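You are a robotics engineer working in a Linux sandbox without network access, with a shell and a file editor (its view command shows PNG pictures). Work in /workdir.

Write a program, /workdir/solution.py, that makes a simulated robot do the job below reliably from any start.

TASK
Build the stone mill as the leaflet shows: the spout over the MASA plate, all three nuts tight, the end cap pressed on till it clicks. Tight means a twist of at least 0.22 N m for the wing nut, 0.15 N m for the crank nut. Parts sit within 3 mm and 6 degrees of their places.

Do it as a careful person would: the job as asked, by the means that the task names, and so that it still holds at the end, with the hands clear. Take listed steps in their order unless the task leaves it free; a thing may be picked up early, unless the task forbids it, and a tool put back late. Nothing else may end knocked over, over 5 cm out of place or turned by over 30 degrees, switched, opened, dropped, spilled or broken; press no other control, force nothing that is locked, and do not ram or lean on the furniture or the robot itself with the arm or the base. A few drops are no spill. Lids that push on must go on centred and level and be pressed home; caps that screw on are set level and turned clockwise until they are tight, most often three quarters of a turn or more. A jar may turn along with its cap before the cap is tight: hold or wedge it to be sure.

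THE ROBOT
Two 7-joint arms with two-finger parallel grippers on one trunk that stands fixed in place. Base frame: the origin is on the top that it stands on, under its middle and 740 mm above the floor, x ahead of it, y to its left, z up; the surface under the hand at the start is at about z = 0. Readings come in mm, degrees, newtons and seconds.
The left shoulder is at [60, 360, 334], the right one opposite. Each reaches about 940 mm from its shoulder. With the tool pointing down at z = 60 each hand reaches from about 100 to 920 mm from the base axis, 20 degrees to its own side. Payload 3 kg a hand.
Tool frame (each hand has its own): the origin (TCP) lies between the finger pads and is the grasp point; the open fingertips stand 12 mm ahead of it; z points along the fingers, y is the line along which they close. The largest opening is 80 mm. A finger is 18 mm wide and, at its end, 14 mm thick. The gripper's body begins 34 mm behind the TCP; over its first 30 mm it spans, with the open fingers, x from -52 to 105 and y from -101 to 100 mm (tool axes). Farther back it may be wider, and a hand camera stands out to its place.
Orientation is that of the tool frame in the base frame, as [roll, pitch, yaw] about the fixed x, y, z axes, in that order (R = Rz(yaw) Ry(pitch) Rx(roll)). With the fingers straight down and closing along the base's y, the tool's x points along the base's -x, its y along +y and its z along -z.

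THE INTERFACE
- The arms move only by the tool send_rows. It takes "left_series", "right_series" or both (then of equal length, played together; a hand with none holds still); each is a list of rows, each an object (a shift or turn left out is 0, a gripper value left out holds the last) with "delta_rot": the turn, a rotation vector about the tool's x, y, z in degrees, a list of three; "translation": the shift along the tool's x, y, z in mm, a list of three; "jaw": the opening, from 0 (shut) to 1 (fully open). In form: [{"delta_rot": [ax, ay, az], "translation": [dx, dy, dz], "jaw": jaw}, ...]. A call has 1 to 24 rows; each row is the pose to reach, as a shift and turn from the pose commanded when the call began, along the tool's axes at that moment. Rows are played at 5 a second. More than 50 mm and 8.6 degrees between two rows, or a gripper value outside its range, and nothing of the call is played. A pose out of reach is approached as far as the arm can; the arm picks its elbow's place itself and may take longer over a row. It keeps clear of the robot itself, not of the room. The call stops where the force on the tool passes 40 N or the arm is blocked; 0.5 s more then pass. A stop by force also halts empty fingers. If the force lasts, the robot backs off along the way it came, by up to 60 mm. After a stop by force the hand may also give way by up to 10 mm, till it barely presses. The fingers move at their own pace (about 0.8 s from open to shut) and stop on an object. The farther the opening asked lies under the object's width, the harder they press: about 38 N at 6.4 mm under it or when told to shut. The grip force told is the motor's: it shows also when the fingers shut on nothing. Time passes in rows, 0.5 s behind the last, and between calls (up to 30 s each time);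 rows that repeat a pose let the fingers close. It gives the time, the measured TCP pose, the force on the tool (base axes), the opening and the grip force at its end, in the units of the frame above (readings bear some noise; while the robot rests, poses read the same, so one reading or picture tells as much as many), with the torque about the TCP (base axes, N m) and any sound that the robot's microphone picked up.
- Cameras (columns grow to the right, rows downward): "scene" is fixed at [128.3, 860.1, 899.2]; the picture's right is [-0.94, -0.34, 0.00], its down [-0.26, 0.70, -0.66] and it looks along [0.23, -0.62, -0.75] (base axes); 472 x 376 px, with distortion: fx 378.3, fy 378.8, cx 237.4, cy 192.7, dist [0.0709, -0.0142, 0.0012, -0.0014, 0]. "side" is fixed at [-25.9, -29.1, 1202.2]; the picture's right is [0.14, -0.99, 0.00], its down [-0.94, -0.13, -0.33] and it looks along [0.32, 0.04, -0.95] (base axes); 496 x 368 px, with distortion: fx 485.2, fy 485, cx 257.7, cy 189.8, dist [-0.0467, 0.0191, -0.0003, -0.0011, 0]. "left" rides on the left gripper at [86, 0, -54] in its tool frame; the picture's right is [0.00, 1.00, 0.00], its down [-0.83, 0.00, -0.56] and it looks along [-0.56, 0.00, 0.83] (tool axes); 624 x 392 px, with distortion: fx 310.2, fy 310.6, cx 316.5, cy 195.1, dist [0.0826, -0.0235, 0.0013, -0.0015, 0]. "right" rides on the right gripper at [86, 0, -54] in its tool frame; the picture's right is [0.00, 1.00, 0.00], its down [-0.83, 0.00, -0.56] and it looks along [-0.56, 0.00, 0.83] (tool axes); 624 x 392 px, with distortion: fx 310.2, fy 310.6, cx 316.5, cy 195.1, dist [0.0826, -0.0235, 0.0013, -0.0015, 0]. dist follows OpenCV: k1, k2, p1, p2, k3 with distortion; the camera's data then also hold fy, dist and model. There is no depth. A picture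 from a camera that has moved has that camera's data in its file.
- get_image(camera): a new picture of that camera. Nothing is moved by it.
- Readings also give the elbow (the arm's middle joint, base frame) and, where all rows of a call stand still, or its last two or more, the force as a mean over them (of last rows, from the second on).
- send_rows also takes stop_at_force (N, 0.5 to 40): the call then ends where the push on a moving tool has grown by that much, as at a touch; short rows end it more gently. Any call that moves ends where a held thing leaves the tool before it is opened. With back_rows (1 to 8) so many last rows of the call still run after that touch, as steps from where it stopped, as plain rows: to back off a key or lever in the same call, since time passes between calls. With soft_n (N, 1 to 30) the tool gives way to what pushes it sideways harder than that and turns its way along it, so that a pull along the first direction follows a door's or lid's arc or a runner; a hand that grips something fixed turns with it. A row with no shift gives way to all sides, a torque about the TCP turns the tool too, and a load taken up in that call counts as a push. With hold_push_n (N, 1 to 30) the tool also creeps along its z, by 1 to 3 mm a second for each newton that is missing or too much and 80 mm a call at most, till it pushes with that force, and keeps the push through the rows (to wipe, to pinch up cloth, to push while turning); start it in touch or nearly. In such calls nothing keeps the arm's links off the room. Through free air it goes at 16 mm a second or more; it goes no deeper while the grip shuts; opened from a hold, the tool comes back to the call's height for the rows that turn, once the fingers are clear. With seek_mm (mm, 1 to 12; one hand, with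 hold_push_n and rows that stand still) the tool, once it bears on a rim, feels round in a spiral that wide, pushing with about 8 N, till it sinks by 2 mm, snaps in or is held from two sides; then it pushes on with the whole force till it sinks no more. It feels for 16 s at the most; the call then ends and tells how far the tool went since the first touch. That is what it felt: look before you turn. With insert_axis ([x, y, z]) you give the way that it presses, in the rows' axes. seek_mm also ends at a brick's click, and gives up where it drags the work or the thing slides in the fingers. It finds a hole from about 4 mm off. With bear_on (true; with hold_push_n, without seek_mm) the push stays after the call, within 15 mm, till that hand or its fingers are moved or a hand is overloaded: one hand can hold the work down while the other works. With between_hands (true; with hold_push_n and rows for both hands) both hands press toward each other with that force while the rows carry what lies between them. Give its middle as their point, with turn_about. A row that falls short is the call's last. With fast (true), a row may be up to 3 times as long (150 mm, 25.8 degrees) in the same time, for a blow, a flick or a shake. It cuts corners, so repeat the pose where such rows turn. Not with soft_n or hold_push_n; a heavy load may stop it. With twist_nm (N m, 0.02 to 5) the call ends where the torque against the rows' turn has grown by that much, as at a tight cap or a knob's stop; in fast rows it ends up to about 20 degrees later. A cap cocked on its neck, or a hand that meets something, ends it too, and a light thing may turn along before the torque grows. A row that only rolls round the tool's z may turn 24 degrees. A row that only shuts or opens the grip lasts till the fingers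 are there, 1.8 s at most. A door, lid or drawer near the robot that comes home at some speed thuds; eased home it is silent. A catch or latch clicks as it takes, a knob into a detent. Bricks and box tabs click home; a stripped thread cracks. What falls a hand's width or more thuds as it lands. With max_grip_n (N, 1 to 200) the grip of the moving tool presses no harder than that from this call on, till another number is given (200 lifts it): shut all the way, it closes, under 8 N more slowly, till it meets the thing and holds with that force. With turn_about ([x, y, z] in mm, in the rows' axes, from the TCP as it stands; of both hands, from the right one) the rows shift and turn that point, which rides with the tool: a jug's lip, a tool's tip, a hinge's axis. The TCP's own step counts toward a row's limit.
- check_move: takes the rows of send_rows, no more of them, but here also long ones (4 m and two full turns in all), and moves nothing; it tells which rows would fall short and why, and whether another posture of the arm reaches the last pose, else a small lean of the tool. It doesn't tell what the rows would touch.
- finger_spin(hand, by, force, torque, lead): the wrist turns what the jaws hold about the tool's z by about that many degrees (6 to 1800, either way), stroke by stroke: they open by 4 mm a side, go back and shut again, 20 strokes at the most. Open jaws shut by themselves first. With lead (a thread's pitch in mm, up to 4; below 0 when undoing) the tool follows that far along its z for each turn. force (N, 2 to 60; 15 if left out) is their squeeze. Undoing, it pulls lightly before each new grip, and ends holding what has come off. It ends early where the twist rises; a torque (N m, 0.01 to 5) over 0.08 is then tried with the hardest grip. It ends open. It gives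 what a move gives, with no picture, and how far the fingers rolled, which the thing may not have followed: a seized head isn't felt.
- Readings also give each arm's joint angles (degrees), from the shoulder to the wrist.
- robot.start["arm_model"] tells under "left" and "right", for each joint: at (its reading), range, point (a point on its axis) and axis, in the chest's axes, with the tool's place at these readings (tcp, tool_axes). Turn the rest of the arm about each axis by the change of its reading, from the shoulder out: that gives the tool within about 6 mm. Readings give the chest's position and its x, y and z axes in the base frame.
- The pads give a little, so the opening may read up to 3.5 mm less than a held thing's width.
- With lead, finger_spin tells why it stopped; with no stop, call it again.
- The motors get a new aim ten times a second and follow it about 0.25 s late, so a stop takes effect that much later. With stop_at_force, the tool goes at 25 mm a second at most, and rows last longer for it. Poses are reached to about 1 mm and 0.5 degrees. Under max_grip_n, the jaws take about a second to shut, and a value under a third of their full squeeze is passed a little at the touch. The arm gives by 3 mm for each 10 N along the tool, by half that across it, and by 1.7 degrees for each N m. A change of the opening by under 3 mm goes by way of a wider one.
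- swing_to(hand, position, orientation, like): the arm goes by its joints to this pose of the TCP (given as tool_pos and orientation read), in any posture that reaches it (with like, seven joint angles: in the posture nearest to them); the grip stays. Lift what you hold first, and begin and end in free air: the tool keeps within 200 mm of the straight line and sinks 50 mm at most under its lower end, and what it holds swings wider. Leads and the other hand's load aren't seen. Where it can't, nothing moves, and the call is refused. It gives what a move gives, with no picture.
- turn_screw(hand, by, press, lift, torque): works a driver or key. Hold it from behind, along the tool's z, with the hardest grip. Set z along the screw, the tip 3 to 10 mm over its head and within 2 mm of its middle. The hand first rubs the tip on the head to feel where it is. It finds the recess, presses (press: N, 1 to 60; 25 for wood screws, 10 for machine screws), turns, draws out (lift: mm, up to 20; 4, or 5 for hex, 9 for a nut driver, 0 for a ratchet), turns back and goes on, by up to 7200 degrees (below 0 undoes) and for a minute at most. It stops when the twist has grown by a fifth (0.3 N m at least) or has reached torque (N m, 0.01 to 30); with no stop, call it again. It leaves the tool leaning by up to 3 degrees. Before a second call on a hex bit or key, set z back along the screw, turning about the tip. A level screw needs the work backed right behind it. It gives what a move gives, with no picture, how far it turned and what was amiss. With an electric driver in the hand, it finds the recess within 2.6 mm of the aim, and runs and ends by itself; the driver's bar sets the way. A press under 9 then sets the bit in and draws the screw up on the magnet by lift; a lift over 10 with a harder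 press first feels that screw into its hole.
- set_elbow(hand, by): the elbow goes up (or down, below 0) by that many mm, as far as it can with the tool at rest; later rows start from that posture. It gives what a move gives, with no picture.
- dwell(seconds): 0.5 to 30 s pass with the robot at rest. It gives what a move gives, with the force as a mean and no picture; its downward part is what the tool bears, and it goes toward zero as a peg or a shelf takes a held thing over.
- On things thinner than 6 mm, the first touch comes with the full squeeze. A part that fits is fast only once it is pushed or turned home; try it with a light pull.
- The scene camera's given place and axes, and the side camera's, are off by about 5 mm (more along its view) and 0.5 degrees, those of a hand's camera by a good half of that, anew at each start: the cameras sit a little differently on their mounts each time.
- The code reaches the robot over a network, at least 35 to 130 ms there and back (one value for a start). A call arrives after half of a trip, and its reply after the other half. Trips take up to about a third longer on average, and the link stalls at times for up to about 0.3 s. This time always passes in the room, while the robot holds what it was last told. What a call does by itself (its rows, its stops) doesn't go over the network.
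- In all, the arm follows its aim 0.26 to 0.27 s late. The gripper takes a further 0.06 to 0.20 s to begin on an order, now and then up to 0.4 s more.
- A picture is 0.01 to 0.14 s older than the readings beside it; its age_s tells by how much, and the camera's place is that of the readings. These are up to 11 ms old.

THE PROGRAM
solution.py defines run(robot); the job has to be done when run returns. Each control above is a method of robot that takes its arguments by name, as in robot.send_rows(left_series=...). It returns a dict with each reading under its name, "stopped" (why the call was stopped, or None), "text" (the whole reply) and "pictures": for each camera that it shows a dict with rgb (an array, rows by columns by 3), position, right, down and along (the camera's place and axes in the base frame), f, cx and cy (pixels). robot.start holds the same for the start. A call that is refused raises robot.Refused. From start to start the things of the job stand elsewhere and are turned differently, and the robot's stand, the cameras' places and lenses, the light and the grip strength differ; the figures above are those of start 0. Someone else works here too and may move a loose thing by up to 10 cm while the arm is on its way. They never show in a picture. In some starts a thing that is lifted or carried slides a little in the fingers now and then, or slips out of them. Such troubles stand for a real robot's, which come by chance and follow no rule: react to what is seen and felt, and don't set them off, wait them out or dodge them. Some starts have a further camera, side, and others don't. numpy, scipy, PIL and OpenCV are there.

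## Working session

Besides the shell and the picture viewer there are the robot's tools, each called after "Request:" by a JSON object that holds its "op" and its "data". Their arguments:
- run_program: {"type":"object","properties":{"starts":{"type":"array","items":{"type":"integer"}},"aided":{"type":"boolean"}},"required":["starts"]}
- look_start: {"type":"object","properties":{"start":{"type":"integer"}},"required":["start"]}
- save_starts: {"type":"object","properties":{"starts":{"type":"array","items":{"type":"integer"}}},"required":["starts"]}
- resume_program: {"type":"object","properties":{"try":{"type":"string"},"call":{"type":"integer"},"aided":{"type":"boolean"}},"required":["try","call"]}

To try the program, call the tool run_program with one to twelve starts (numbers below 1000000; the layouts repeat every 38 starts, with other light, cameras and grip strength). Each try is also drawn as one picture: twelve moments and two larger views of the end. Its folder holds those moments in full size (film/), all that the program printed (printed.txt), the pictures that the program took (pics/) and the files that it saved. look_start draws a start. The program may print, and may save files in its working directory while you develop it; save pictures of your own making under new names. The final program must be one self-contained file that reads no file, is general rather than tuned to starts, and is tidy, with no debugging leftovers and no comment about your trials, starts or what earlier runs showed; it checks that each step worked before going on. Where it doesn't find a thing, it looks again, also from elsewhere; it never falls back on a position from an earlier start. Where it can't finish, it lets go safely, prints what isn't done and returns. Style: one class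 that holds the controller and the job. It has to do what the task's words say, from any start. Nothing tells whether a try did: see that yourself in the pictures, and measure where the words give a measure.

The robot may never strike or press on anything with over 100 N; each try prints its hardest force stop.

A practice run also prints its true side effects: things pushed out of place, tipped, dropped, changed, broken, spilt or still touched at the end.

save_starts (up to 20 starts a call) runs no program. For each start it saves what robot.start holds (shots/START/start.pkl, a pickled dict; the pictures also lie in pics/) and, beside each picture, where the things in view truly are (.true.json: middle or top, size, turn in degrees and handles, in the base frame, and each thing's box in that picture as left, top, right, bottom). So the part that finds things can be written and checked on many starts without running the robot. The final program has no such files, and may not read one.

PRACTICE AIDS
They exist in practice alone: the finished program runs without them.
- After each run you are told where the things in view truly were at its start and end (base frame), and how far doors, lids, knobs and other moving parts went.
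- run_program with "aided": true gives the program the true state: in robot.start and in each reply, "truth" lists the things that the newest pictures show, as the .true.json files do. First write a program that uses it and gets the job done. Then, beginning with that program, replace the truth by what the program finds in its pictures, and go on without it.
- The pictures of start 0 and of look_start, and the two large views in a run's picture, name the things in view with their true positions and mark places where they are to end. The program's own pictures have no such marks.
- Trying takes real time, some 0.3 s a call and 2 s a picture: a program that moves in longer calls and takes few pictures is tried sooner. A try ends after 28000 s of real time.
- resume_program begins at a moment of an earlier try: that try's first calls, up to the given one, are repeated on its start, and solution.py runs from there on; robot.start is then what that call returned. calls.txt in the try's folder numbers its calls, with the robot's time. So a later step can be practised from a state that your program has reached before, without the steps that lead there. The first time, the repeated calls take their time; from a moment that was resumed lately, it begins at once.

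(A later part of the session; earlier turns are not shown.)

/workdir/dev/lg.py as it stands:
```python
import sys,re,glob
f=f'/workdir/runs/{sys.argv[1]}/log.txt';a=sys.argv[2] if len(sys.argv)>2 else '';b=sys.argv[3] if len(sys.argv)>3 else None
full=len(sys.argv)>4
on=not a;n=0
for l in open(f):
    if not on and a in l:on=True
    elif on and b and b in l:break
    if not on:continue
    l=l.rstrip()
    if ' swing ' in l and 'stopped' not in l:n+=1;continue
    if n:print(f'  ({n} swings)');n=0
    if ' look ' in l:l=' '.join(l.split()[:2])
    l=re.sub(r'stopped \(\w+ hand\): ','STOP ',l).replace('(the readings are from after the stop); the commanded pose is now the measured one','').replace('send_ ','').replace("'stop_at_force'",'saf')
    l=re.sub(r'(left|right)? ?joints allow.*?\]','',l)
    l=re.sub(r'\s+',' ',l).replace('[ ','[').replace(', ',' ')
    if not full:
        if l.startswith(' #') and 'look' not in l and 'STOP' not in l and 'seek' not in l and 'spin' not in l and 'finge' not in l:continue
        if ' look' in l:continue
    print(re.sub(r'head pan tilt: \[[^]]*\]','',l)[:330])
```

```bash
cd /workdir; python3 dev/lg.py 016_start1 "#75 look" "XXXX" full | cut -c1-230 | sed 's/stopped in row.*the force on the tool changed.*/STOPF/' | head -100
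```

```text
#75 look
 #76 114.1 r n1 [0. 0. 0.][0. 0. 0.] -> [333.2 142.9 174.4] [178.3 1.8 142.9] F[0.8 -0.6 -0.8] M[-0.03 0.01 -0.02] o54.8 g0.1
 #77 116.3 r n8 [0. 0. 0.][-0. -0. -180.] -> [336.1 140.4 173.2] [-178.2 -2.0 -36.6] F[0.5 -0.2 0.2] M[0.02 -0.01 0.0] o54.8 g0.0
 #78 117.7 r n1 [0. 0. 0.][0. 0. 0.] -> [336.3 140.5 173.0] [-178.2 -1.9 -36.9] F[-0.4 -0.6 -0.6] M[-0.02 0.01 0.01] o14.4 g23.6
room 179.5 [-209. 119.] 1.0
 #79 120.5 r n8 [0. 0. 0.][0. 0. 179.5] {'hold_push_n': 3 'twist_nm': 0.3} -> [333.1 142.9 172.6] [178.2 1.7 143.5] F[-8.1 6.6 2.3] M[0.02 0.15 0.01] o14.3 g23.8
#80 look
 #81 122.3 r n1 [0. 0. 0.][0. 0. 0.] -> [333.1 142.9 172.5] [178.2 1.7 143.4] F[0.3 0.4 0.0] M[0.01 -0.01 0.0] o54.6 g0.1
 #82 124.7 r n8 [0. 0. 0.][-0. -0. -180.] -> [336.0 139.7 172.9] [-178.0 -1.8 -36.4] F[-0.8 -0.6 -0.9] M[-0.02 -0.01 -0.01] o54.6 g0.1
 #83 126.1 r n1 [0. 0. 0.][0. 0. 0.] -> [336.1 140.4 173.3] [-177.9 -1.8 -36.6] F[1.4 3.0 -0.2] M[0.01 -0.01 0.0] o14.2 g24.3
room 179.3 [-209. 119.] 1.0
 #84 128.8 r n8 [0. 0. 0.][0. 0. 179.3] {'hold_push_n': 3 'twist_nm': 0.3} -> [332.7 143.1 172.6] [178.2 1.6 144.2] F[-7.5 8.3 2.5] M[0.04 0.13 0.03] o14.1 g23.7
#85 look
 #86 130.6 r n1 [0. 0. 0.][0. 0. 0.] -> [332.6 142.9 172.3] [178.2 1.6 144.2] F[0.5 -0.3 0.3] M[0.0 0.01 0.0] o55.4 g0.0
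 #87 132.8 r n8 [0. 0. 0.][-0. -0. -180.] -> [337.0 139.3 171.4] [-178.2 -2.3 -35.6] F[0.7 -0.8 -0.2] M[-0.01 0.03 -0.01] o55.4 g0.1
 #88 134.1 r n1 [0. 0. 0.][0. 0. 0.] -> [336.8 140.2 171.6] [-178.1 -2.2 -35.9] F[1.4 1.8 -1.0] M[0.03 -0.01 -0.02] o14.7 g23.9
 #89 135.3 r n1 [0. 0. 0.][0. 0. 0.] -> [336.2 139.3 171.9] [-178.1 -2.2 -35.9] F[-0.4 -0.2 -0.6] M[0.04 -0.01 -0.02] o54.5 g0.1
 #90 136.5 r n3 [2.3 -0.8 -60.3][0. 0. -0.] -> [335.9 139.1 231.6] [-178.1 -2.2 -35.9] F[0.2 -0.5 -0.6] M[-0.02 0.0 -0.03] o54.5 g0.0
#91 look
CHECKPOINT nut 91
  (4 swings)
#96 look
INSPECT crank True 0.80 0.75 (array([194.7 -120.3]) np.float64(93.0))
PART grip
 plan grip left True 1.07 [0.0 0.0 42.35 -28.68 3.78 162.68]
 #97 147.5 l n1 [0. 0. 0.][0. 0. 0.] -> [262.3 793.7 468.0] [180.0 0.1 -85.0] F[-0.5 0.6 0.1] M[0.03 0.02 -0.02] o42.1 g0.1
  (5 swings)
#103 look
 hover fit [-1.23 0.32 0.0 -0.0 -0.0 0.03] 0.34
 #104 160.4 l n1 [-0.8 -0.1 0.6][0. 0. -0.] -> [423.6 403.0 110.7] [-179.9 -20.0 -143.9] F[1.0 0.5 -0.4] M[0.01 0.0 -0.02] o42.1 g0.2
 #105 163.6 l n13 [-20.8 -0. 57.1][0. -0. 0.] {saf: 6} -> [423.3 402.5 49.2] [-179.9 -20.1 -143.9] F[0.0 -0.3 0.4] M[0.03 0.01 -0.04] o42.1 g0.0
 #106 165.4 l n6 [-2.8 0. 7.5][-0. -0. 0.] {saf: 4} -> [423.2 402.5 42.7] [-179.9 -20.1 -143.9] F[-0.1 0.0 -0.4] M[0.03 -0.01 -0.02] o42.1 g0.0
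 #107 166.7 l n1 [0. 0. 0.][0. 0. 0.] -> [423.2 402.5 42.6] [-179.9 -20.0 -143.9] F[-0.3 0.0 0.8] M[-0.01 0.02 0.0] o26.1 g24.0
#108 look
 closed fit [-0.29 -0.32 0.0 0.0 -0.0 0.03] 0.27 26.1 26
 grasp [-0.73 0.01 0.77 -0.09 -0.01 0.01] [0.01 -0.01 -0.01 0.02 0.06 0.01]
 #109 169.0 l n6 [23.9 0.4 -65.2][0.1 -0. -0.1] -> [423.3 402.9 111.6] [-179.9 -20.0 -143.9] F[-0.9 -0.5 0.3] M[0.03 0.0 -0.02] o26.1 g24.0
  (3 swings)
#113 look
 drift [0.43 0.68 0.5 0.05 -0.04 0.01] 0.75
 slid [-0.05 -0.02 -0.06 -0.0 0.04 -0.0] 0.13 [1.54 0.1 3.63 0.02 -0.47 0.0] 0.55 0.38
 mate [0.24 -0.31 0.03 0.14 0.12 0.11] [-140.01 -149.66 0.03 0.01 0.21 93.1] 0.69
 #114 178.6 l n1 [-4.5 0.4 4.6][0.3 0.5 -0.1] -> [201.6 -197.0 124.6] [-179.9 -20.4 153.3] F[0.3 0.5 -0.1] M[0.0 0.01 0.04] o24.3 g24.0
#115 look
 drift [0.28 0.83 0.51 0.06 -0.03 0.01] 0.77
 slid [-0.0 0.01 0.01 0.0 0.02 0.01] 0.55 [-0.03 0.03 0.03 0.02 0.06 0.03] 0.56 0.38
 mate [0.12 -0.21 0.04 0.1 0.08 -0.24] [-139.81 -149.53 0.06 0.02 0.35 92.87] 0.76
 #116 180.1 l n1 [-0. 0.4 -0.2][-0. 0. 0.2] -> [201.5 -197.0 124.5] [-179.9 -20.4 152.8] F[0.3 0.2 -0.2] M[-0.01 0.0 0.03] o24.3 g23.8
 #117 185.5 l n24 [-8.8 0. 23.4][0. -0. 0.] {saf: 3} -> [201.3 -196.1 99.0] [-179.9 -20.4 152.8] F[0.6 -1.0 1.1] M[0.0 0.02 -0.03] o24.3 g24.3
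 #118 190.9 l n24 [-8.4 0. 22.5][0. -0. -0.] {saf: 3} -> [201.6 -197.2 75.4] [-179.9 -20.4 152.8] F[0.1 -0.5 -0.6] M[0.0 0.0 0.01] o24.3 g23.8
 #119 195.7 l n23 [-8. 0. 21.5][-0. 0. -0.] {saf: 3} -> [200.7 -196.9 55.3] [-179.9 -20.5 152.8] F[-0.9 -0.2 0.4] M[0.01 -0.01 0.02] o24.3 g24.0 STOPF
 touch -0.12 [-0.32 -0.33 -0.07] [-0.9 -0.2 0.4]
 seated at [-136.31 -225.23 9.91 0.1 0.1 167.8]
 #120 196.9 l n1 [0. 0. 0.][0. 0. 0.] -> [200.7 -196.9 55.3] [-179.9 -20.5 152.8] F[-0.5 -0.2 0.0] M[-0.02 -0.03 -0.02] o42.0 g0.0
 #121 198.8 l n6 [27.2 -0.2 -72.7][0. 0. -0.] -> [200.8 -196.3 132.9] [-179.9 -20.5 152.8] F[0.0 -0.4 -0.5] M[0.02 0.01 0.02] o42.0 g0.0
#122 look
 drift [0.39 0.71 0.49 0.05 -0.04 0.01] 0.75
 lies at [-136.53 -225.69 10.06 0.13 0.17 167.87] 0.6
CHECKPOINT grip 122
PART end cap
 plan end cap right False 1.0 [0.0 0.0 14.0 -0.0 -0.0 -90.0]
 #123 204.2 r n1 [0. 0. 0.][0. 0. 0.] -> [261.5 -793.8 468.1] [179.8 -0.1 117.5] F[-0.1 -0.4 0.0] M[-0.02 0.01 -0.03] o34.7 g0.0
  (8 swings)
#132 look
 hover fit [0.6 0.99 -0.0 -0.0 -0.0 -0.02] 0.56
 #133 235.5 r n1 [0. 0.2 -0.5][-0. 0. -0.] -> [189.7 196.9 74.8] [179.7 0.0 -86.9] F[0.6 0.7 -0.4] M[0.02 0.02 0.02] o34.7 g0.1
 #134 238.3 r n11 [-0. 0. 52.][-0. -0. 0.] {saf: 6} -> [187.7 196.9 23.5] [179.7 -0.1 -86.9] F[-0.3 0.4 -0.2] M[0.0 0.01 0.02] o34.7 g0.1
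 #135 240.3 r n6 [-0. -0. 8.][0. -0. -0.] {saf: 4} -> [188.1 196.3 16.2] [179.7 -0.1 -87.0] F[0.4 0.6 0.6] M[-0.02 -0.05 -0.01] o34.7 g0.1
 #136 241.5 r n1 [0. 0. 0.][0. 0. 0.] -> [188.0 196.3 16.2] [179.7 -0.1 -87.0] F[-1.1 -1.1 -0.2] M[0.02 -0.01 -0.01] o17.7 g24.0
#137 look
 closed fit [0.71 0.73 0.0 -0.0 0.0 0.02] 0.5 17.7 19
 grasp [-0.31 -0.08 1.9 0.19 -0.06 0.06] [0.01 -0.0 -0.01 0.0 -0.02 -0.0]
 #138 243.8 r n6 [0.6 0.8 -61.7][-0.3 0.1 0. ] -> [188.9 195.4 76.9] [179.7 -0.1 -86.9] F[0.0 -1.0 -0.2] M[-0.01 0.03 0.01] o17.7 g23.7
  (4 swings)
#143 look
 slid [-0.01 0.0 0.0 -0.0 -0.02 -0.0] 0.84 [-0.08 0.01 0.07 -0.01 -0.18 -0.0] 0.84 0.78
 #144 254.5 r n2 [-0.9 -0.7 25.7][-0.2 0. -0. ] -> [436.2 305.7 29.2] [179.9 0.1 -89.9] F[-0.3 -0.3 0.0] M[-0.01 -0.01 -0.03] o17.7 g23.1
 #145 258.4 r n15 [-0. -0.1 14. ][-0. 0. 0.] {saf: 3} -> [436.5 305.2 16.0] [179.9 0.0 -89.9] F[0.6 0.2 0.1] M[-0.02 -0.01 0.0] o17.7 g23.8 STOPF
 #146 259.4 r n1 [0. 0. 0.][0. 0. 0.] -> [436.1 304.6 16.0] [179.9 0.0 -89.9] F[-0.6 -0.8 -0.7] M[0.01 0.0 0.06] o34.6 g0.0
 #147 261.0 r n5 [0.6 0.5 -60. ][0. 0. -0.] -> [435.8 303.1 75.6] [179.9 0.1 -89.9] F[0.0 0.2 -0.7] M[0.01 0.01 -0.01] o34.6 g0.1
#148 look
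 put down [-0.94 -0.57 0.0 -0.0 -0.0 -0.19] 0.58
 plan end cap left True 0.73 [0.0 0.0 14.0 -0.0 -0.0 -165.0]
 #149 263.2 l n1 [0. 0. 0.][0. 0. 0.] -> [262.7 793.1 468.1] [179.9 -0.1 -85.3] F[-1.1 0.4 0.3] M[0.02 0.0 0.0] o35.1 g0.0
  (7 swings)
#157 look
 hover fit [-1.37 -1.91 0.0 0.0 0.0 0.03] 0.61
 #158 279.4 l n1 [-1.2 0.9 1.2][0. 0.1 0. ] -> [438.0 305.3 74.0] [-179.9 -0.1 -165.2] F[0.1 0.1 0.9] M[0.01 -0.04 -0.08] o35.1 g0.1
 #159 282.2 l n11 [0. 0. 52.][0. -0. -0.] {saf: 6} -> [437.5 305.1 20.3] [-179.9 -0.1 -165.2] F[0.0 -0.6 -0.7] M[-0.03 -0.04 -0.01] o35.1 g0.1
 #160 284.0 l n6 [-0.1 0. 8. ][-0. -0. 0.] {saf: 4} -> [437.1 306.9 12.4] [-179.9 -0.1 -165.2] F[0.4 -0.5 0.1] M[-0.01 -0.01 0.0] o35.1 g0.1
 #161 285.0 l n1 [0. 0. 0.][0. 0. 0.] -> [437.1 306.9 12.4] [-179.9 -0.1 -165.1] F[0.5 0.4 -0.2] M[0.02 0.01 0.02] o0.0 g19.0
#162 look
 closed fit [0.0 0.0 0.0 0.0 -0.0 -0.0] 0.0 0.0 19
 grasp [0.3 -0.45 -0.9 -0.09 -0.07 0.02] [0.0 -0.0 0.0 0.0 0.0 -0.0]
 #163 287.1 l n5 [-0.3 0.5 -59.6][0.1 0. -0.1] -> [435.7 307.1 73.9] [-179.9 -0.1 -165.2] F[-0.9 0.4 -0.5] M[0.02 0.02 -0.04] o0.0 g19.3
  (4 swings)
#168 look
 drift [0.01 0.25 0.11 0.01 -0.01 0.01] 0.24
 slid [-0.0 -0.0 -0.0 0.0 0.0 -0.0] 0.01 [0.01 0.0 0.01 -0.0 -0.0 0.0] 0.02 0.11
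 mate [-0.02 -0.4 0.06 0.07 -0.04 -0.0] [-139.4 -149.53 0.12 0.11 0.37 92.86] 0.57
```

```bash
cd /workdir; python3 dev/lg.py 016_start26 "CHECKPOINT nuthover" "XXXX" full | cut -c1-330 | sed 's/stopped in row.*the force on the tool changed.*/STOPF/' | grep -v "^ #.* [lr] n[0-9]* .*g[0-9.]*$" | head -100
```

```text
CHECKPOINT nuthover 38
 #39 70.2 l n22 [-0. 0. 21.][-0. 0. 0.] {saf: 3} -> [384.0 491.6 174.0] [179.9 -0.1 -150.1] F[-0.6 0.3 -0.4] M[0.03 -0.01 0.0] o15.0 g32.2 STOPF
 tap [-0.32 -0.84 -2.56 -0.13 -0.12 -0.34] [-0.6 0.3 -0.4]
 #41 72.2 l n15 [-0. 0. 14.4][-0. -0. -0.] {saf: 3} -> [384.0 491.1 176.2] [179.8 -0.1 -149.6] F[0.3 0.6 -0.1] M[0.01 0.02 0.05] o15.0 g31.9 STOPF
 tap [-0.06 -0.44 -0.36 -0.23 -0.12 0.16] [0.3 0.6 -0.1]
 #43 74.3 l n17 [-0. 0. 16.6][0. -0. -0.] {saf: 3} -> [383.8 490.1 179.5] [-179.5 0.2 -149.5] F[-0.2 0.8 0.3] M[0.0 -0.03 0.01] o15.0 g32.2 STOPF
 tap [0.54 0.49 2.94 0.47 0.19 0.26] [-0.2 0.8 0.3]
 #45 76.9 l n20 [-0. 0. 19.9][0. 0. 0.] {saf: 3} -> [384.2 489.9 179.3] [179.8 0.0 -150.0] F[0.8 1.5 0.5] M[-0.02 0.01 -0.02] o15.0 g32.2 STOPF
 tap [0.34 0.7 2.74 -0.23 -0.02 -0.24] [0.8 1.5 0.5]
#46 look
 #47 98.1 finge l {'by': 720 'force': 20 'torque': 0.3 'lead': 2} -> [384.0 490.3 177.4] [179.8 -0.1 150.1] F[-0.3 -0.6 0.1] M[-0.01 0.02 -0.01] o0.0 g0.0 the grip shut on nothing heard: thud fingers rolled: 240.0 strokes: 2 stopped: the grip shut on nothing
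ight_tool_pos: [263.1 -793.6 467.7]
right_orientation: [-179.9 0.1 84.9]
right_force: [1.2 -0.2 -0.5]
right_mean force: [0.06 -0.07 -0.08]
right_moment: [-0.01 0.03 0.0]
right_opening: 80.1
right_grip_force: 0.1
right_joint angles: [-64.4 -14.9 -0.4 115.0 -0.3 79.9 30.4]
right_elbow: [59.7 -358.8 662.1]
chest position: [0.1 -0.1 333.8]
chest axes: [[1.0 0.0 0.0] [0.0 1.0 0.0] [0.0 0.0 1.0]]
heard: thud
fingers rolled: 240.0
strokes: 2
stopped: the grip shut on nothing
#48 look
 #49 100.3 finge l {'by': 720 'force': 20 'torque': 0.3 'lead': 2} -> [384.0 490.3 177.4] [179.8 -0.1 150.1] F[0.3 0.8 0.5] M[0.01 -0.01 -0.04] o0.0 g0.1 the jaws are shut and hold nothing fingers rolled: 0.0 strokes: 0 stopped: the jaws are shut and hold nothing
]
right_tool_pos: [263.1 -793.6 467.7]
right_orientation: [-179.9 0.1 84.9]
right_force: [-0.6 -0.2 0.3]
right_mean force: [0.14 -0.02 0.14]
right_moment: [0.02 0.01 -0.01]
right_opening: 80.1
right_grip_force: 0.1
right_joint angles: [-64.4 -14.9 -0.4 115.0 -0.3 79.9 30.4]
right_elbow: [59.7 -358.8 662.1]
chest position: [0.1 -0.1 333.8]
chest axes: [[1.0 0.0 0.0] [0.0 1.0 0.0] [0.0 0.0 1.0]]
fingers rolled: 0.0
strokes: 0
stopped: the jaws are shut and hold nothing
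#50 look
 #51 102.5 finge l {'by': 720 'force': 20 'torque': 0.3 'lead': 2} -> [384.0 490.3 177.4] [179.8 -0.1 150.1] F[0.0 -0.7 0.4] M[0.03 0.01 -0.01] o0.0 g0.1 the jaws are shut and hold nothing fingers rolled: 0.0 strokes: 0 stopped: the jaws are shut and hold nothing
.8]
right_tool_pos: [263.1 -793.6 467.7]
right_orientation: [-179.9 0.1 84.9]
right_force: [0.2 0.1 -0.1]
right_mean force: [0.05 -0.01 0.05]
right_moment: [0.0 -0.01 0.01]
right_opening: 80.1
right_grip_force: 0.0
right_joint angles: [-64.4 -14.9 -0.4 115.0 -0.3 79.9 30.4]
right_elbow: [59.7 -358.8 662.1]
chest position: [0.1 -0.1 333.8]
chest axes: [[1.0 0.0 0.0] [0.0 1.0 0.0] [0.0 0.0 1.0]]
fingers rolled: 0.0
strokes: 0
stopped: the jaws are shut and hold nothing
#52 look
#55 look
CHECKPOINT nut 55
  (2 swings)
#58 look
INSPECT crank True 0.76 0.79 (array([316.2 -67.4]) np.float64(-27.3))
PART grip
 plan grip left True 0.43 [0.0 0.0 40.0 0.0 -0.0 45.0]
  (5 swings)
#65 look
 hover fit [0.75 0.5 0.0 -0.0 0.0 -0.32] 0.54
#70 look
 closed fit [0.85 0.03 0.0 -0.0 0.0 -0.0] 0.43 25.0 26
 grasp [-0.64 -0.15 0.75 0.03 -0.17 -0.2] [0.02 0.01 -0.06 -0.04 0.11 -0.0]
  (5 swings)
#77 look
 drift [-0.13 0.07 -0.01 0.0 0.0 0.01] 0.72
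 slid [-0.05 0.02 -0.06 -0.06 -0.0 -0.0] 0.65 [-0.1 0.01 -0.04 -0.12 0.05 -0.0] 0.65 0.54
 mate [0.25 -0.05 0.06 -0.1 0.18 0.16] [-68.31 -446.91 0.06 -0.06 0.2 -27.16] 0.72
#79 look
 drift [-0.07 0.07 0.05 0.01 -0.0 0.01] 0.79
 slid [0.0 -0.01 0.0 -0.01 -0.0 0.0] 0.64 [0.06 -0.02 -0.04 -0.06 -0.06 0.0] 0.63 0.54
 mate [0.16 0.0 0.05 -0.04 0.05 0.0] [-68.16 -446.98 0.12 -0.09 0.26 -27.15] 0.73
 #83 163.8 l n23 [-0.1 -0. 23. ][0. -0. -0.] {saf: 3} -> [248.0 -33.5 49.4] [-180.0 -0.2 -177.1] F[-0.4 -0.4 0.1] M[-0.06 -0.02 0.0] o25.0 g32.3 STOPF
 touch -0.26 [-0.41 0.45 0.21] [-0.4 -0.4 0.1]
 seated at [-135.7 -412.08 9.86 -0.04 0.05 -41.94]
#86 look
 drift [-0.03 0.0 -0.04 -0.0 0.0 0.0] 0.77
 lies at [-136.36 -412.35 9.67 -0.08 -0.04 -42.14] 0.66
CHECKPOINT grip 86
PART end cap
 plan end cap left True 2.27 [0.0 0.0 14.0 0.0 -0.0 60.0]
  (7 swings)
#95 look
 hover fit [0.63 0.75 0.0 -0.0 -0.0 0.05] 0.58
#100 look
 closed fit [0.79 0.46 0.0 0.0 0.0 0.01] 0.27 17.9 19
 grasp [-1.47 0.34 -0.57 0.0 0.15 0.09] [0.0 0.01 -0.02 -0.01 -0.01 -0.0]
  (6 swings)
#108 look
```

```bash
cd /workdir; python3 dev/lg.py 016_start26 "#108 look" "XXXX" full | cut -c1-420 | sed 's/stopped in row.*the force on the tool changed by as much as was asked/STOPF/' | head -60; cat runs/016_start26/printed.txt | tail -30; ls runs/016_start26 | head -80
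```

```text
#108 look
 drift [0.0 0.0 0.0 0.0 0.0 -0.0] 0.0
 slid [-0.02 -0.03 -0.02 0.01 0.01 0.0] 0.47 [0.49 0.01 -0.66 0.04 0.03 -0.02] 0.52 0.37
 mate [-0.07 0.33 0.01 -0.11 -0.29 -0.03] [-68.07 -446.66 0.13 -0.26 -0.01 -27.19] 0.76
 #109 206.2 l n2 [2.1 -0.3 11. ][0.1 -0.3 0. ] -> [247.6 -33.6 91.8] [-179.9 0.1 -177.2] F[0.0 0.8 0.5] M[0.0 0.0 -0.02] o17.9 g31.6
#110 look
 drift [0.0 0.0 0.0 0.0 0.0 -0.0] 0.0
 slid [0.01 -0.02 0.01 0.01 0.01 0.0] 0.46 [0.24 0.03 -0.55 0.03 0.33 -0.03] 0.47 0.37
 mate [0.13 -0.03 0.04 0.02 0.21 0.06] [-67.97 -446.74 0.17 -0.19 0.19 -27.12] 0.71
 #111 207.5 l n1 [-0.6 -0.4 -0.2][-0.1 0.1 -0.1] -> [247.4 -34.3 91.9] [-179.9 0.1 -177.2] F[-1.1 0.2 -0.2] M[0.03 0.02 0.01] o17.9 g32.5
CHECKPOINT caphover 111
 #112 209.9 l n19 [-0. 0. 18.3][-0. 0. 0.] {saf: 3} -> [248.2 -34.5 85.3] [-179.9 0.1 -177.2] F[-0.7 0.7 -1.0] M[0.01 0.0 0.0] o17.9 g32.3 STOPF; the commanded pose now lies on the row's line as far along as the tool got stopped in row 9 (left hand): t
 tap [0.42 -0.21 2.74 0.08 -0.14 -0.18] [-0.7 0.7 -1.0]
 #113 210.9 l n2 [0. 0.4 -3. ][-0.1 0.1 -0.2] -> [247.4 -33.7 88.9] [-179.9 0.1 -177.2] F[-0.9 0.1 0.3] M[-0.04 0.0 -0.01] o17.9 g31.5
 #114 213.9 l n16 [-0. 0. 15.7][-0. 0. 0.] {saf: 3} -> [247.3 -32.9 78.6] [-179.9 0.0 -176.7] F[-0.2 -0.2 0.7] M[-0.01 -0.03 0.0] o17.9 g32.1 STOPF; the commanded pose now lies on the row's line as far along as the tool got stopped in row 12 (left han
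 tap [-1.44 -0.09 -3.96 -0.01 -0.09 0.32] [-0.2 -0.2 0.7]
 #115 214.9 l n2 [-0.8 -1.2 -3. ][-0.1 0. 0.3] -> [248.6 -34.5 81.7] [180.0 -0.5 -177.2] F[-0.9 -0.1 0.2] M[0.0 0.01 0.02] o17.9 g32.7
 #116 216.8 l n10 [-0. 0. 9.][0. -0. 0.] {saf: 3} -> [249.4 -34.6 78.6] [180.0 -0.4 -177.2] F[0.4 0.5 0.9] M[-0.04 -0.06 -0.04] o17.9 g31.9 STOPF; the commanded pose now lies on the row's line as far along as the tool got stopped in row 6 (left hand): 
 tap [1.09 0.69 -3.97 -0.31 0.2 -0.18] [0.4 0.5 0.9]
#117 look
 #118 218.9 l n13 [-0.1 0. 12. ][0. -0. -0.] {saf: 8} -> [249.0 -35.2 77.8] [180.0 -0.4 -177.2] F[-0.2 -0.6 -0.8] M[-0.01 -0.04 0.0] o17.9 g32.0 STOPF; the commanded pose now lies on the row's line as far along as the tool got heard: snap stopped in ro
 press [1.43 0.02 -4.9 -0.29 0.21 -0.14]
 #119 221.0 l n12 [-0.1 0. 12. ][0. -0. -0.] {saf: 15} -> [249.3 -35.3 77.5] [180.0 -0.2 -177.2] F[0.0 0.9 1.7] M[0.02 0.01 -0.02] o17.9 g32.1 STOPF; the commanded pose now lies on the row's line as far along as the tool got stopped in row 8 (left hand
 press [1.7 0.26 -5.2 -0.12 0.11 -0.14]
 #120 224.2 l n12 [-0. 0. 12.][-0. 0. -0.] {saf: 25} -> [249.1 -35.1 76.3] [-179.7 0.0 -177.3] F[-0.7 -0.4 1.8] M[-0.01 0.04 -0.01] o18.0 g32.0 STOPF; the commanded pose now lies on the row's line as far along as the tool got stopped in row 12 (left h
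 press [1.51 0.21 -6.4 -0.1 -0.25 -0.24]
#121 look
 #122 225.3 l n1 [0. 0. 0.][0. 0. 0.] -> [249.3 -34.3 76.3] [179.8 0.0 -177.3] F[0.3 -0.1 0.2] M[0.01 0.02 0.0] o35.2 g0.1
 #123 226.8 l n4 [-0.2 0.5 -50. ][-0.5 0. -0. ] -> [250.2 -34.1 127.3] [179.4 -0.4 -177.3] F[0.1 -0.4 0.0] M[-0.03 0.02 0.01] o35.2 g0.1
#124 look
calls.txt
ck_caphover.pkl
ck_cheat.pkl
ck_grip.pkl
ck_nut.pkl
ck_nuthover.pkl
film
film.png
log.txt
pics
printed.txt
solution.py
v004_-look_from_above.pkl
v006_-look_from_above.pkl
v008_-look_from_above.pkl
v014_-look_from_above.pkl
v017_-look_from_above.pkl
v019_-look_from_above.pkl
v026_secondwingnut-pick.pkl
v031_secondwingnut-pick.pkl
v035_secondwingnut-hover.pkl
v037_secondwingnut-hover.pkl
v046_secondwingnut-nut.pkl
v048_secondwingnut-nut.pkl
v050_secondwingnut-nut.pkl
v052_secondwingnut-nut.pkl
v055_secondwingnut-nut.pkl
v058_crank-look_from_above.pkl
v065_grip-pick.pkl
v070_grip-pick.pkl
v077_grip-seat.pkl
v079_grip-seat.pkl
v086_grip-finish.pkl
v095_endcap-pick.pkl
v100_endcap-pick.pkl
v108_endcap-hover.pkl
v110_endcap-hover.pkl
v117_endcap-gripcap.pkl
v121_endcap-gripcap.pkl
v124_endcap-gripcap.pkl
```

```bash
cd /workdir; cat src/n_see.py
```

```text
    # ------------------------------------------------------------ finding the mill and its parts

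    def look_from_above(self, hands, point, height, elevations=(90, 78, 66)):
        """A list with a view of the point, as near to the height and the first elevation as an arm gets; or an empty one."""
        ways = np.array(list(product((1, 1.3), elevations, range(0, 360, 30))))
        poses = np.array([viewpoint(point, far * height / np.sin(np.radians(steep)), steep, bearing) for far, steep, bearing in ways])
        screens = self.stand + [body for body in self.fixtures.values() if body[0] is not UNSEEN]
        clear = [unhidden(np.array([point], float) + (0, 0, 3), (pose @ MOUNT)[:3, 3], screens)[0] for pose in poses]
        costs = 3 * ways[:, 0] + np.abs(elevations[0] - ways[:, 1]) / 12 + np.where(clear, 0, 20)
        hand = self.reach(hands, poses, costs)
        return [self.look(hand)] if hand else []

    def sweep(self, xs, ys, height):
        """Views of the table from above these places, which are counted from the base."""
        spots = [self.base[:3, 3] + (x, y, 0) for k, y in enumerate(ys) for x in xs[::1 if k % 2 else -1]]
        divide = np.clip(50, min(spot[1] for spot in spots) + 1, max(spot[1] for spot in spots) - 1)
        return [view for spot in spots for view in self.look_from_above([self.HANDS[int(spot[1] < divide)]], spot, height)]

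    def mask(self, views, bodies=()):
        """Marks the pixels of each view that show neither the robot nor the wall nor the bodies."""
        for view in views:
            hidden = covered(view, finger_bodies(view.tool, view.opening) + self.stand + list(bodies))
            view.open = ~hidden & (table_points(view)[..., 0] < self.wall - 2)

    def survey(self):
        """Finds the base, the room round it and all the parts."""
        self.fixtures["unseen"] = (UNSEEN, np.eye(4))
        self.park("right")
        views = []
        for hand, spot in (("left", (350, 300, 0)), ("right", (350, -50, 0)), ("left", (400, 550, 0)), ("right", (400, -300, 0))):
            if self.base is None:
                views += self.look_from_above([hand], spot, 520)
                self.base = self.find_base(views)
        if self.base is None:
            raise Trouble("the mill's base is nowhere to be seen")
        views += self.sweep((-170, 130), (460, 230, 0, -230, -460), 440)
        self.study(views)
        del self.fixtures["unseen"]
        for _ in range(3):
            views += [view for part in self.unproven() for view in self.inspect(part)]
            self.find_parts(self.missing(), views)
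        self.map_clutter(views)

    def study(self, views):
        found = self.find_base(views)
        self.base = self.base if found is None else found
        self.calibrate(views)
        self.wall = 1000.0
        self.mask(views)
        self.base = max((self.base, self.base @ turn(z=180)), key=lambda pose: self.plate_contrast(views, pose))
        self.fixtures["base"] = (BASE, self.base)
        self.find_room(views)
        self.find_parts(self.missing(), views)
        self.map_clutter(views)

    def unproven(self):
        return sorted((part for part in self.parts.values() if part.pose is not None and not part.proven),
                      key=lambda part: -part.pose[1, 3])

    def inspect(self, part):
        """Looks at the part from close by, and forgets its place if it isn't there."""
        middle = apply(part.pose, part.shape.middle)
        height = 190 + 0.3 * norm(part.shape.high - part.shape.low)
        views = self.look_from_above(self.HANDS, middle, height, (74, 86, 62, 50))
        part.proven = not views or self.refit(part, views, True) > 0.19
        if not part.proven:
            part.mistaken.append(middle)
            part.pose = None
        return views

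    def refit(self, part, views, anew=False):
        """Fits a part on the table to the views and returns its score; anew also tries its other turns."""
        self.mask(views, self.bodies([part.name]))
        seeds = [part.pose]
        if anew and part.sort == "spindle":
            middle = shift(*apply(part.pose, part.shape.middle))
            seeds = [middle @ turn(z=angle) @ inv(middle) @ part.pose @ shift(z=z) for angle in SIDES for z in (-12, 0, 12)]
        elif anew and part.kind.period and not part.kind.outline_period:
            seeds = [part.pose @ turn(z=angle) for angle in range(0, 180, 15)]
        others = self.bodies([part.name])
        pose, support = max((fit_pose(views, part.shape, seed, ON_TABLE, others) for seed in seeds), key=lambda fit: fit[1])
        part.support, part.agreement = support, overlap(views, part.shape, pose, part.kind.colours)
        part.pose = pose
        return support * part.agreement

    def missing(self):
        return [part for part in self.parts.values() if part.pose is None]

    def find_base(self, views):
        self.mask(views)
        grid = table_grid((150, 620), (-500, 800))
        evidence = level_map(views, [share_of(tints_of(view), (BOARD, RED)) for view in views], grid, 18)[0]
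        fits = []
        for pose in likely_places(evidence, grid, BASE, np.eye(4), 180, 5):
            pose = shift(*pose[:3, 3]) @ turn(z=wrap(yaw_of(pose), 180))
            fits += [fit_pose([view], BASE, pose, ON_TABLE) for view in best_views(views, pose[:3, 3], 2)]
        pose, support = max(fits, key=lambda fit: fit[1], default=(None, 0))
        return pose if support > 0.3 else None

    def calibrate(self, views):
        """Finds how each camera really sits on its hand, from the finger pads and from the base."""
        merged = [pad_view([view for view in views if view.hand == hand]) for hand in self.HANDS]
        pads = [(view, points, tangents, 4 * weights) for view in merged
                for points, tangents, weights in [pad_edges(view.opening)]]
        self.mount = {view.hand: rough_mount(view) for view in merged}
        for _ in range(2):
            for view in views:
                view.camera = view.told @ self.mount[view.hand]
            sights = [(view, *seen_edges(view, BASE, inv(view.camera) @ self.base, finger_bodies(view.tool, view.opening)))
                      for view in views]
            sights = [sight for sight in sights if len(sight[1]) > 150]

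            def trial(values):
                mounts = {hand: self.mount[hand] @ twist(six) for hand, six in zip(self.HANDS, values[3:].reshape(2, 6))}
                return mounts, self.base @ shift(*values[:2]) @ turn(z=values[2])

            def seen_as(values):
                mounts, base = trial(values)
                return ([inv(sight[0].told @ mounts[sight[0].hand]) @ base for sight in sights]
                        + [inv(MOUNT @ mounts[hand]) for hand in self.HANDS])

            spread = [3, 3, 3] + [2, 2, 2, 0.5, 0.5, 0.5] * 2
            self.mount, self.base = trial(fit_edges(sights + pads, seen_as, spread, (4, 2.5, 1.5))[0])
        for view in views:
            view.camera = view.told @ self.mount[view.hand]

    def plate_contrast(self, views, pose):
        """How much yellower the middle of the base's front is than its ends, if the base has this pose."""
        contrasts = [0.0]
        spots = apply(pose, [[(-85, y + k, z) for k in range(-24, 25, 6) for z in (5, 9, 13)] for y in (0, -75, 75)])
        for view in views:
            pixels, eye = pixels_of(view, spots), apply(inv(pose), view.camera[:3, 3])
            if eye[0] < -110 and in_picture(view, pixels).all() and sample(view.open.astype(np.float32), pixels).min() > 0.5:
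                tints = sample(tints_of(view), pixels).mean(1)
                contrasts.append((tints[1:] - tints[0])[:, :2].sum(1).min())
        return max(contrasts)

    def find_room(self, views):
        """Finds the wall and the leaflet."""
        grid = table_grid((self.base[0, 3] + 60, 950), (self.base[1, 3] - 600, self.base[1, 3] + 600))
        for view in views:
            view.bare = cv2.erode((bare_table(view) & view.open).astype(np.float32), np.ones((3, 3)))
        taken = not_bare(views, grid)[0]
        self.wall = np.percentile(np.where(taken, 0, grid[..., 0]).max(0), 70) + 3
        taken = np.where(grid[..., 0] < self.wall - 4, taken, 0.5).astype(np.float32)
        fits = [fit_pose(best_views(views, pose[:3, 3], 6), LEAFLET, pose, ON_TABLE)
                for pose in likely_places(taken, grid, LEAFLET, turn(z=-16), 33, 4)]
        if fits:
            self.fixtures["leaflet"] = (LEAFLET, max(fits, key=lambda fit: fit[1])[0])

    def candidates(self, name, views, grid, allowed):
        """Poses on the table at which the views may show this kind of part, with their scores, the best first."""
        sort = KINDS[name]
        evidence = level_map(views, [share_of(tints_of(view), sort.colours) for view in views], grid, sort.level)[0]
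        poses = likely_places(evidence, grid, sort.shape, sort.rest, sort.outline_period, 10, allowed)
        if name in ("spindle", "crank"):
            poses += [shift(*middle) @ turn(z=180) @ shift(*-middle) @ pose
                      for pose in poses[:3] for middle in [apply(pose, sort.shape.middle)]]
        rough = [(pose, best_views(views, apply(pose, sort.shape.middle), 4)) for pose in poses]
        rough = sorted(((overlap(near, sort.shape, pose, sort.colours), pose, near) for pose, near in rough),
                       key=lambda entry: -entry[0])
        found = []
        for agreement, pose, near in rough[:5]:
            if agreement > 0.5 * rough[0][0]:
                pose, support = fit_pose(near, sort.shape, pose, ON_TABLE, searches=1)
                found.append(Record(kind=name, pose=pose, support=support, agreement=overlap(near, sort.shape, pose, sort.colours)))
                found[-1].score = support * found[-1].agreement
        return sorted(found, key=lambda entry: -entry.score)

    def find_parts(self, parts, views, around=None):
        """Gives the parts the poses that suit the views best, the large ones first; it searches around a point if given."""
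        if around is None:
            grid = table_grid((-60, self.wall), self.base[1, 3] + np.array([-700, 700]))
        else:
            grid = table_grid(around[0] + np.array([-240, 240]), around[1] + np.array([-240, 240]))
        for large in (True, False):
            wanted = [part for part in parts if (norm(part.shape.high - part.shape.low) > 100) == large]
            self.mask(views, [body for body in self.bodies() if body[0] is not UNSEEN])
            allowed = large or ~large_patches(views, grid)
            found = [entry for sort in dict.fromkeys(part.sort for part in wanted)
                     for entry in self.candidates(sort, views, grid, allowed)]
            for entry in sorted(found, key=lambda entry: -entry.score):
                part = next((part for part in wanted if part.sort == entry.kind and part.pose is None), None)
                if part and entry.score > 0.12 and not self.taken(part, entry.pose):
                    part.pose, part.score = entry.pose, entry.score

    def taken(self, part, pose):
        """Whether the part would share its place with a known one, or lie where it was not found before."""
        middle = apply(pose, part.shape.middle)
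        for other in self.parts.values():
            if other.pose is not None and other is not part and not other.seated:
                for a, here, b, there in ((part, pose, other, other.pose), (other, other.pose, part, pose)):
                    spot = apply(inv(there) @ here, a.shape.middle)
                    if norm((spot - b.shape.middle)[:2] / (b.shape.high - b.shape.low)[:2]) < 0.5 and b.sort != "spindle":
                        return True
        return any(norm(middle - place) < 12 for place in part.mistaken)

    def map_clutter(self, views, cell=6.0):
        """Maps whatever else stands on the table, from where it hides the table top."""
        grid = table_grid((-60, self.wall - 8), self.base[1, 3] + np.array([-800, 800]), cell)
        self.mask(views)
        for view in views:
            known = covered(view, [body for body in self.bodies() if body[0] is not UNSEEN] + self.stand, 5)
            bare = (bare_table(view) & view.open) | known
            view.bare = cv2.erode(cv2.medianBlur(bare.astype(np.float32), 3), np.ones((5, 5)))
        table = np.zeros(grid.shape[:2], np.uint8)
        spots = np.argwhere(ndimage.binary_opening(~not_bare(views, grid)[0], iterations=4))
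        cv2.fillConvexPoly(table, cv2.convexHull(spots[:, ::-1].astype(np.int32)), 1)
        filled = np.zeros(table.shape + (36,), bool)
        for k in range(int(110 / cell)):
            filled[..., k] = np.all(not_bare(views, grid + (0, 0, k * cell)), 0)
        filled &= ndimage.binary_erosion(table, iterations=4)[..., None]
        filled &= ndimage.binary_dilation(filled[..., 1:4].all(2), iterations=6)[..., None]
        filled = np.maximum.accumulate(filled[..., ::-1], 2)[..., ::-1]
        distances = np.minimum(ndimage.distance_transform_edt(~filled) * cell - cell / 2, 100) if filled.any() else filled + 100.0
        self.clutter = Record(corner=grid[0, 0], cell=cell, distances=distances)

    def new_part(self, name):
        sort = name if name in KINDS else name.split(" ", 1)[1]
        return Record(name=name, sort=sort, kind=KINDS[sort], shape=KINDS[sort].shape, pose=None, seated=False, proven=False, relays=0, mistaken=[])
```

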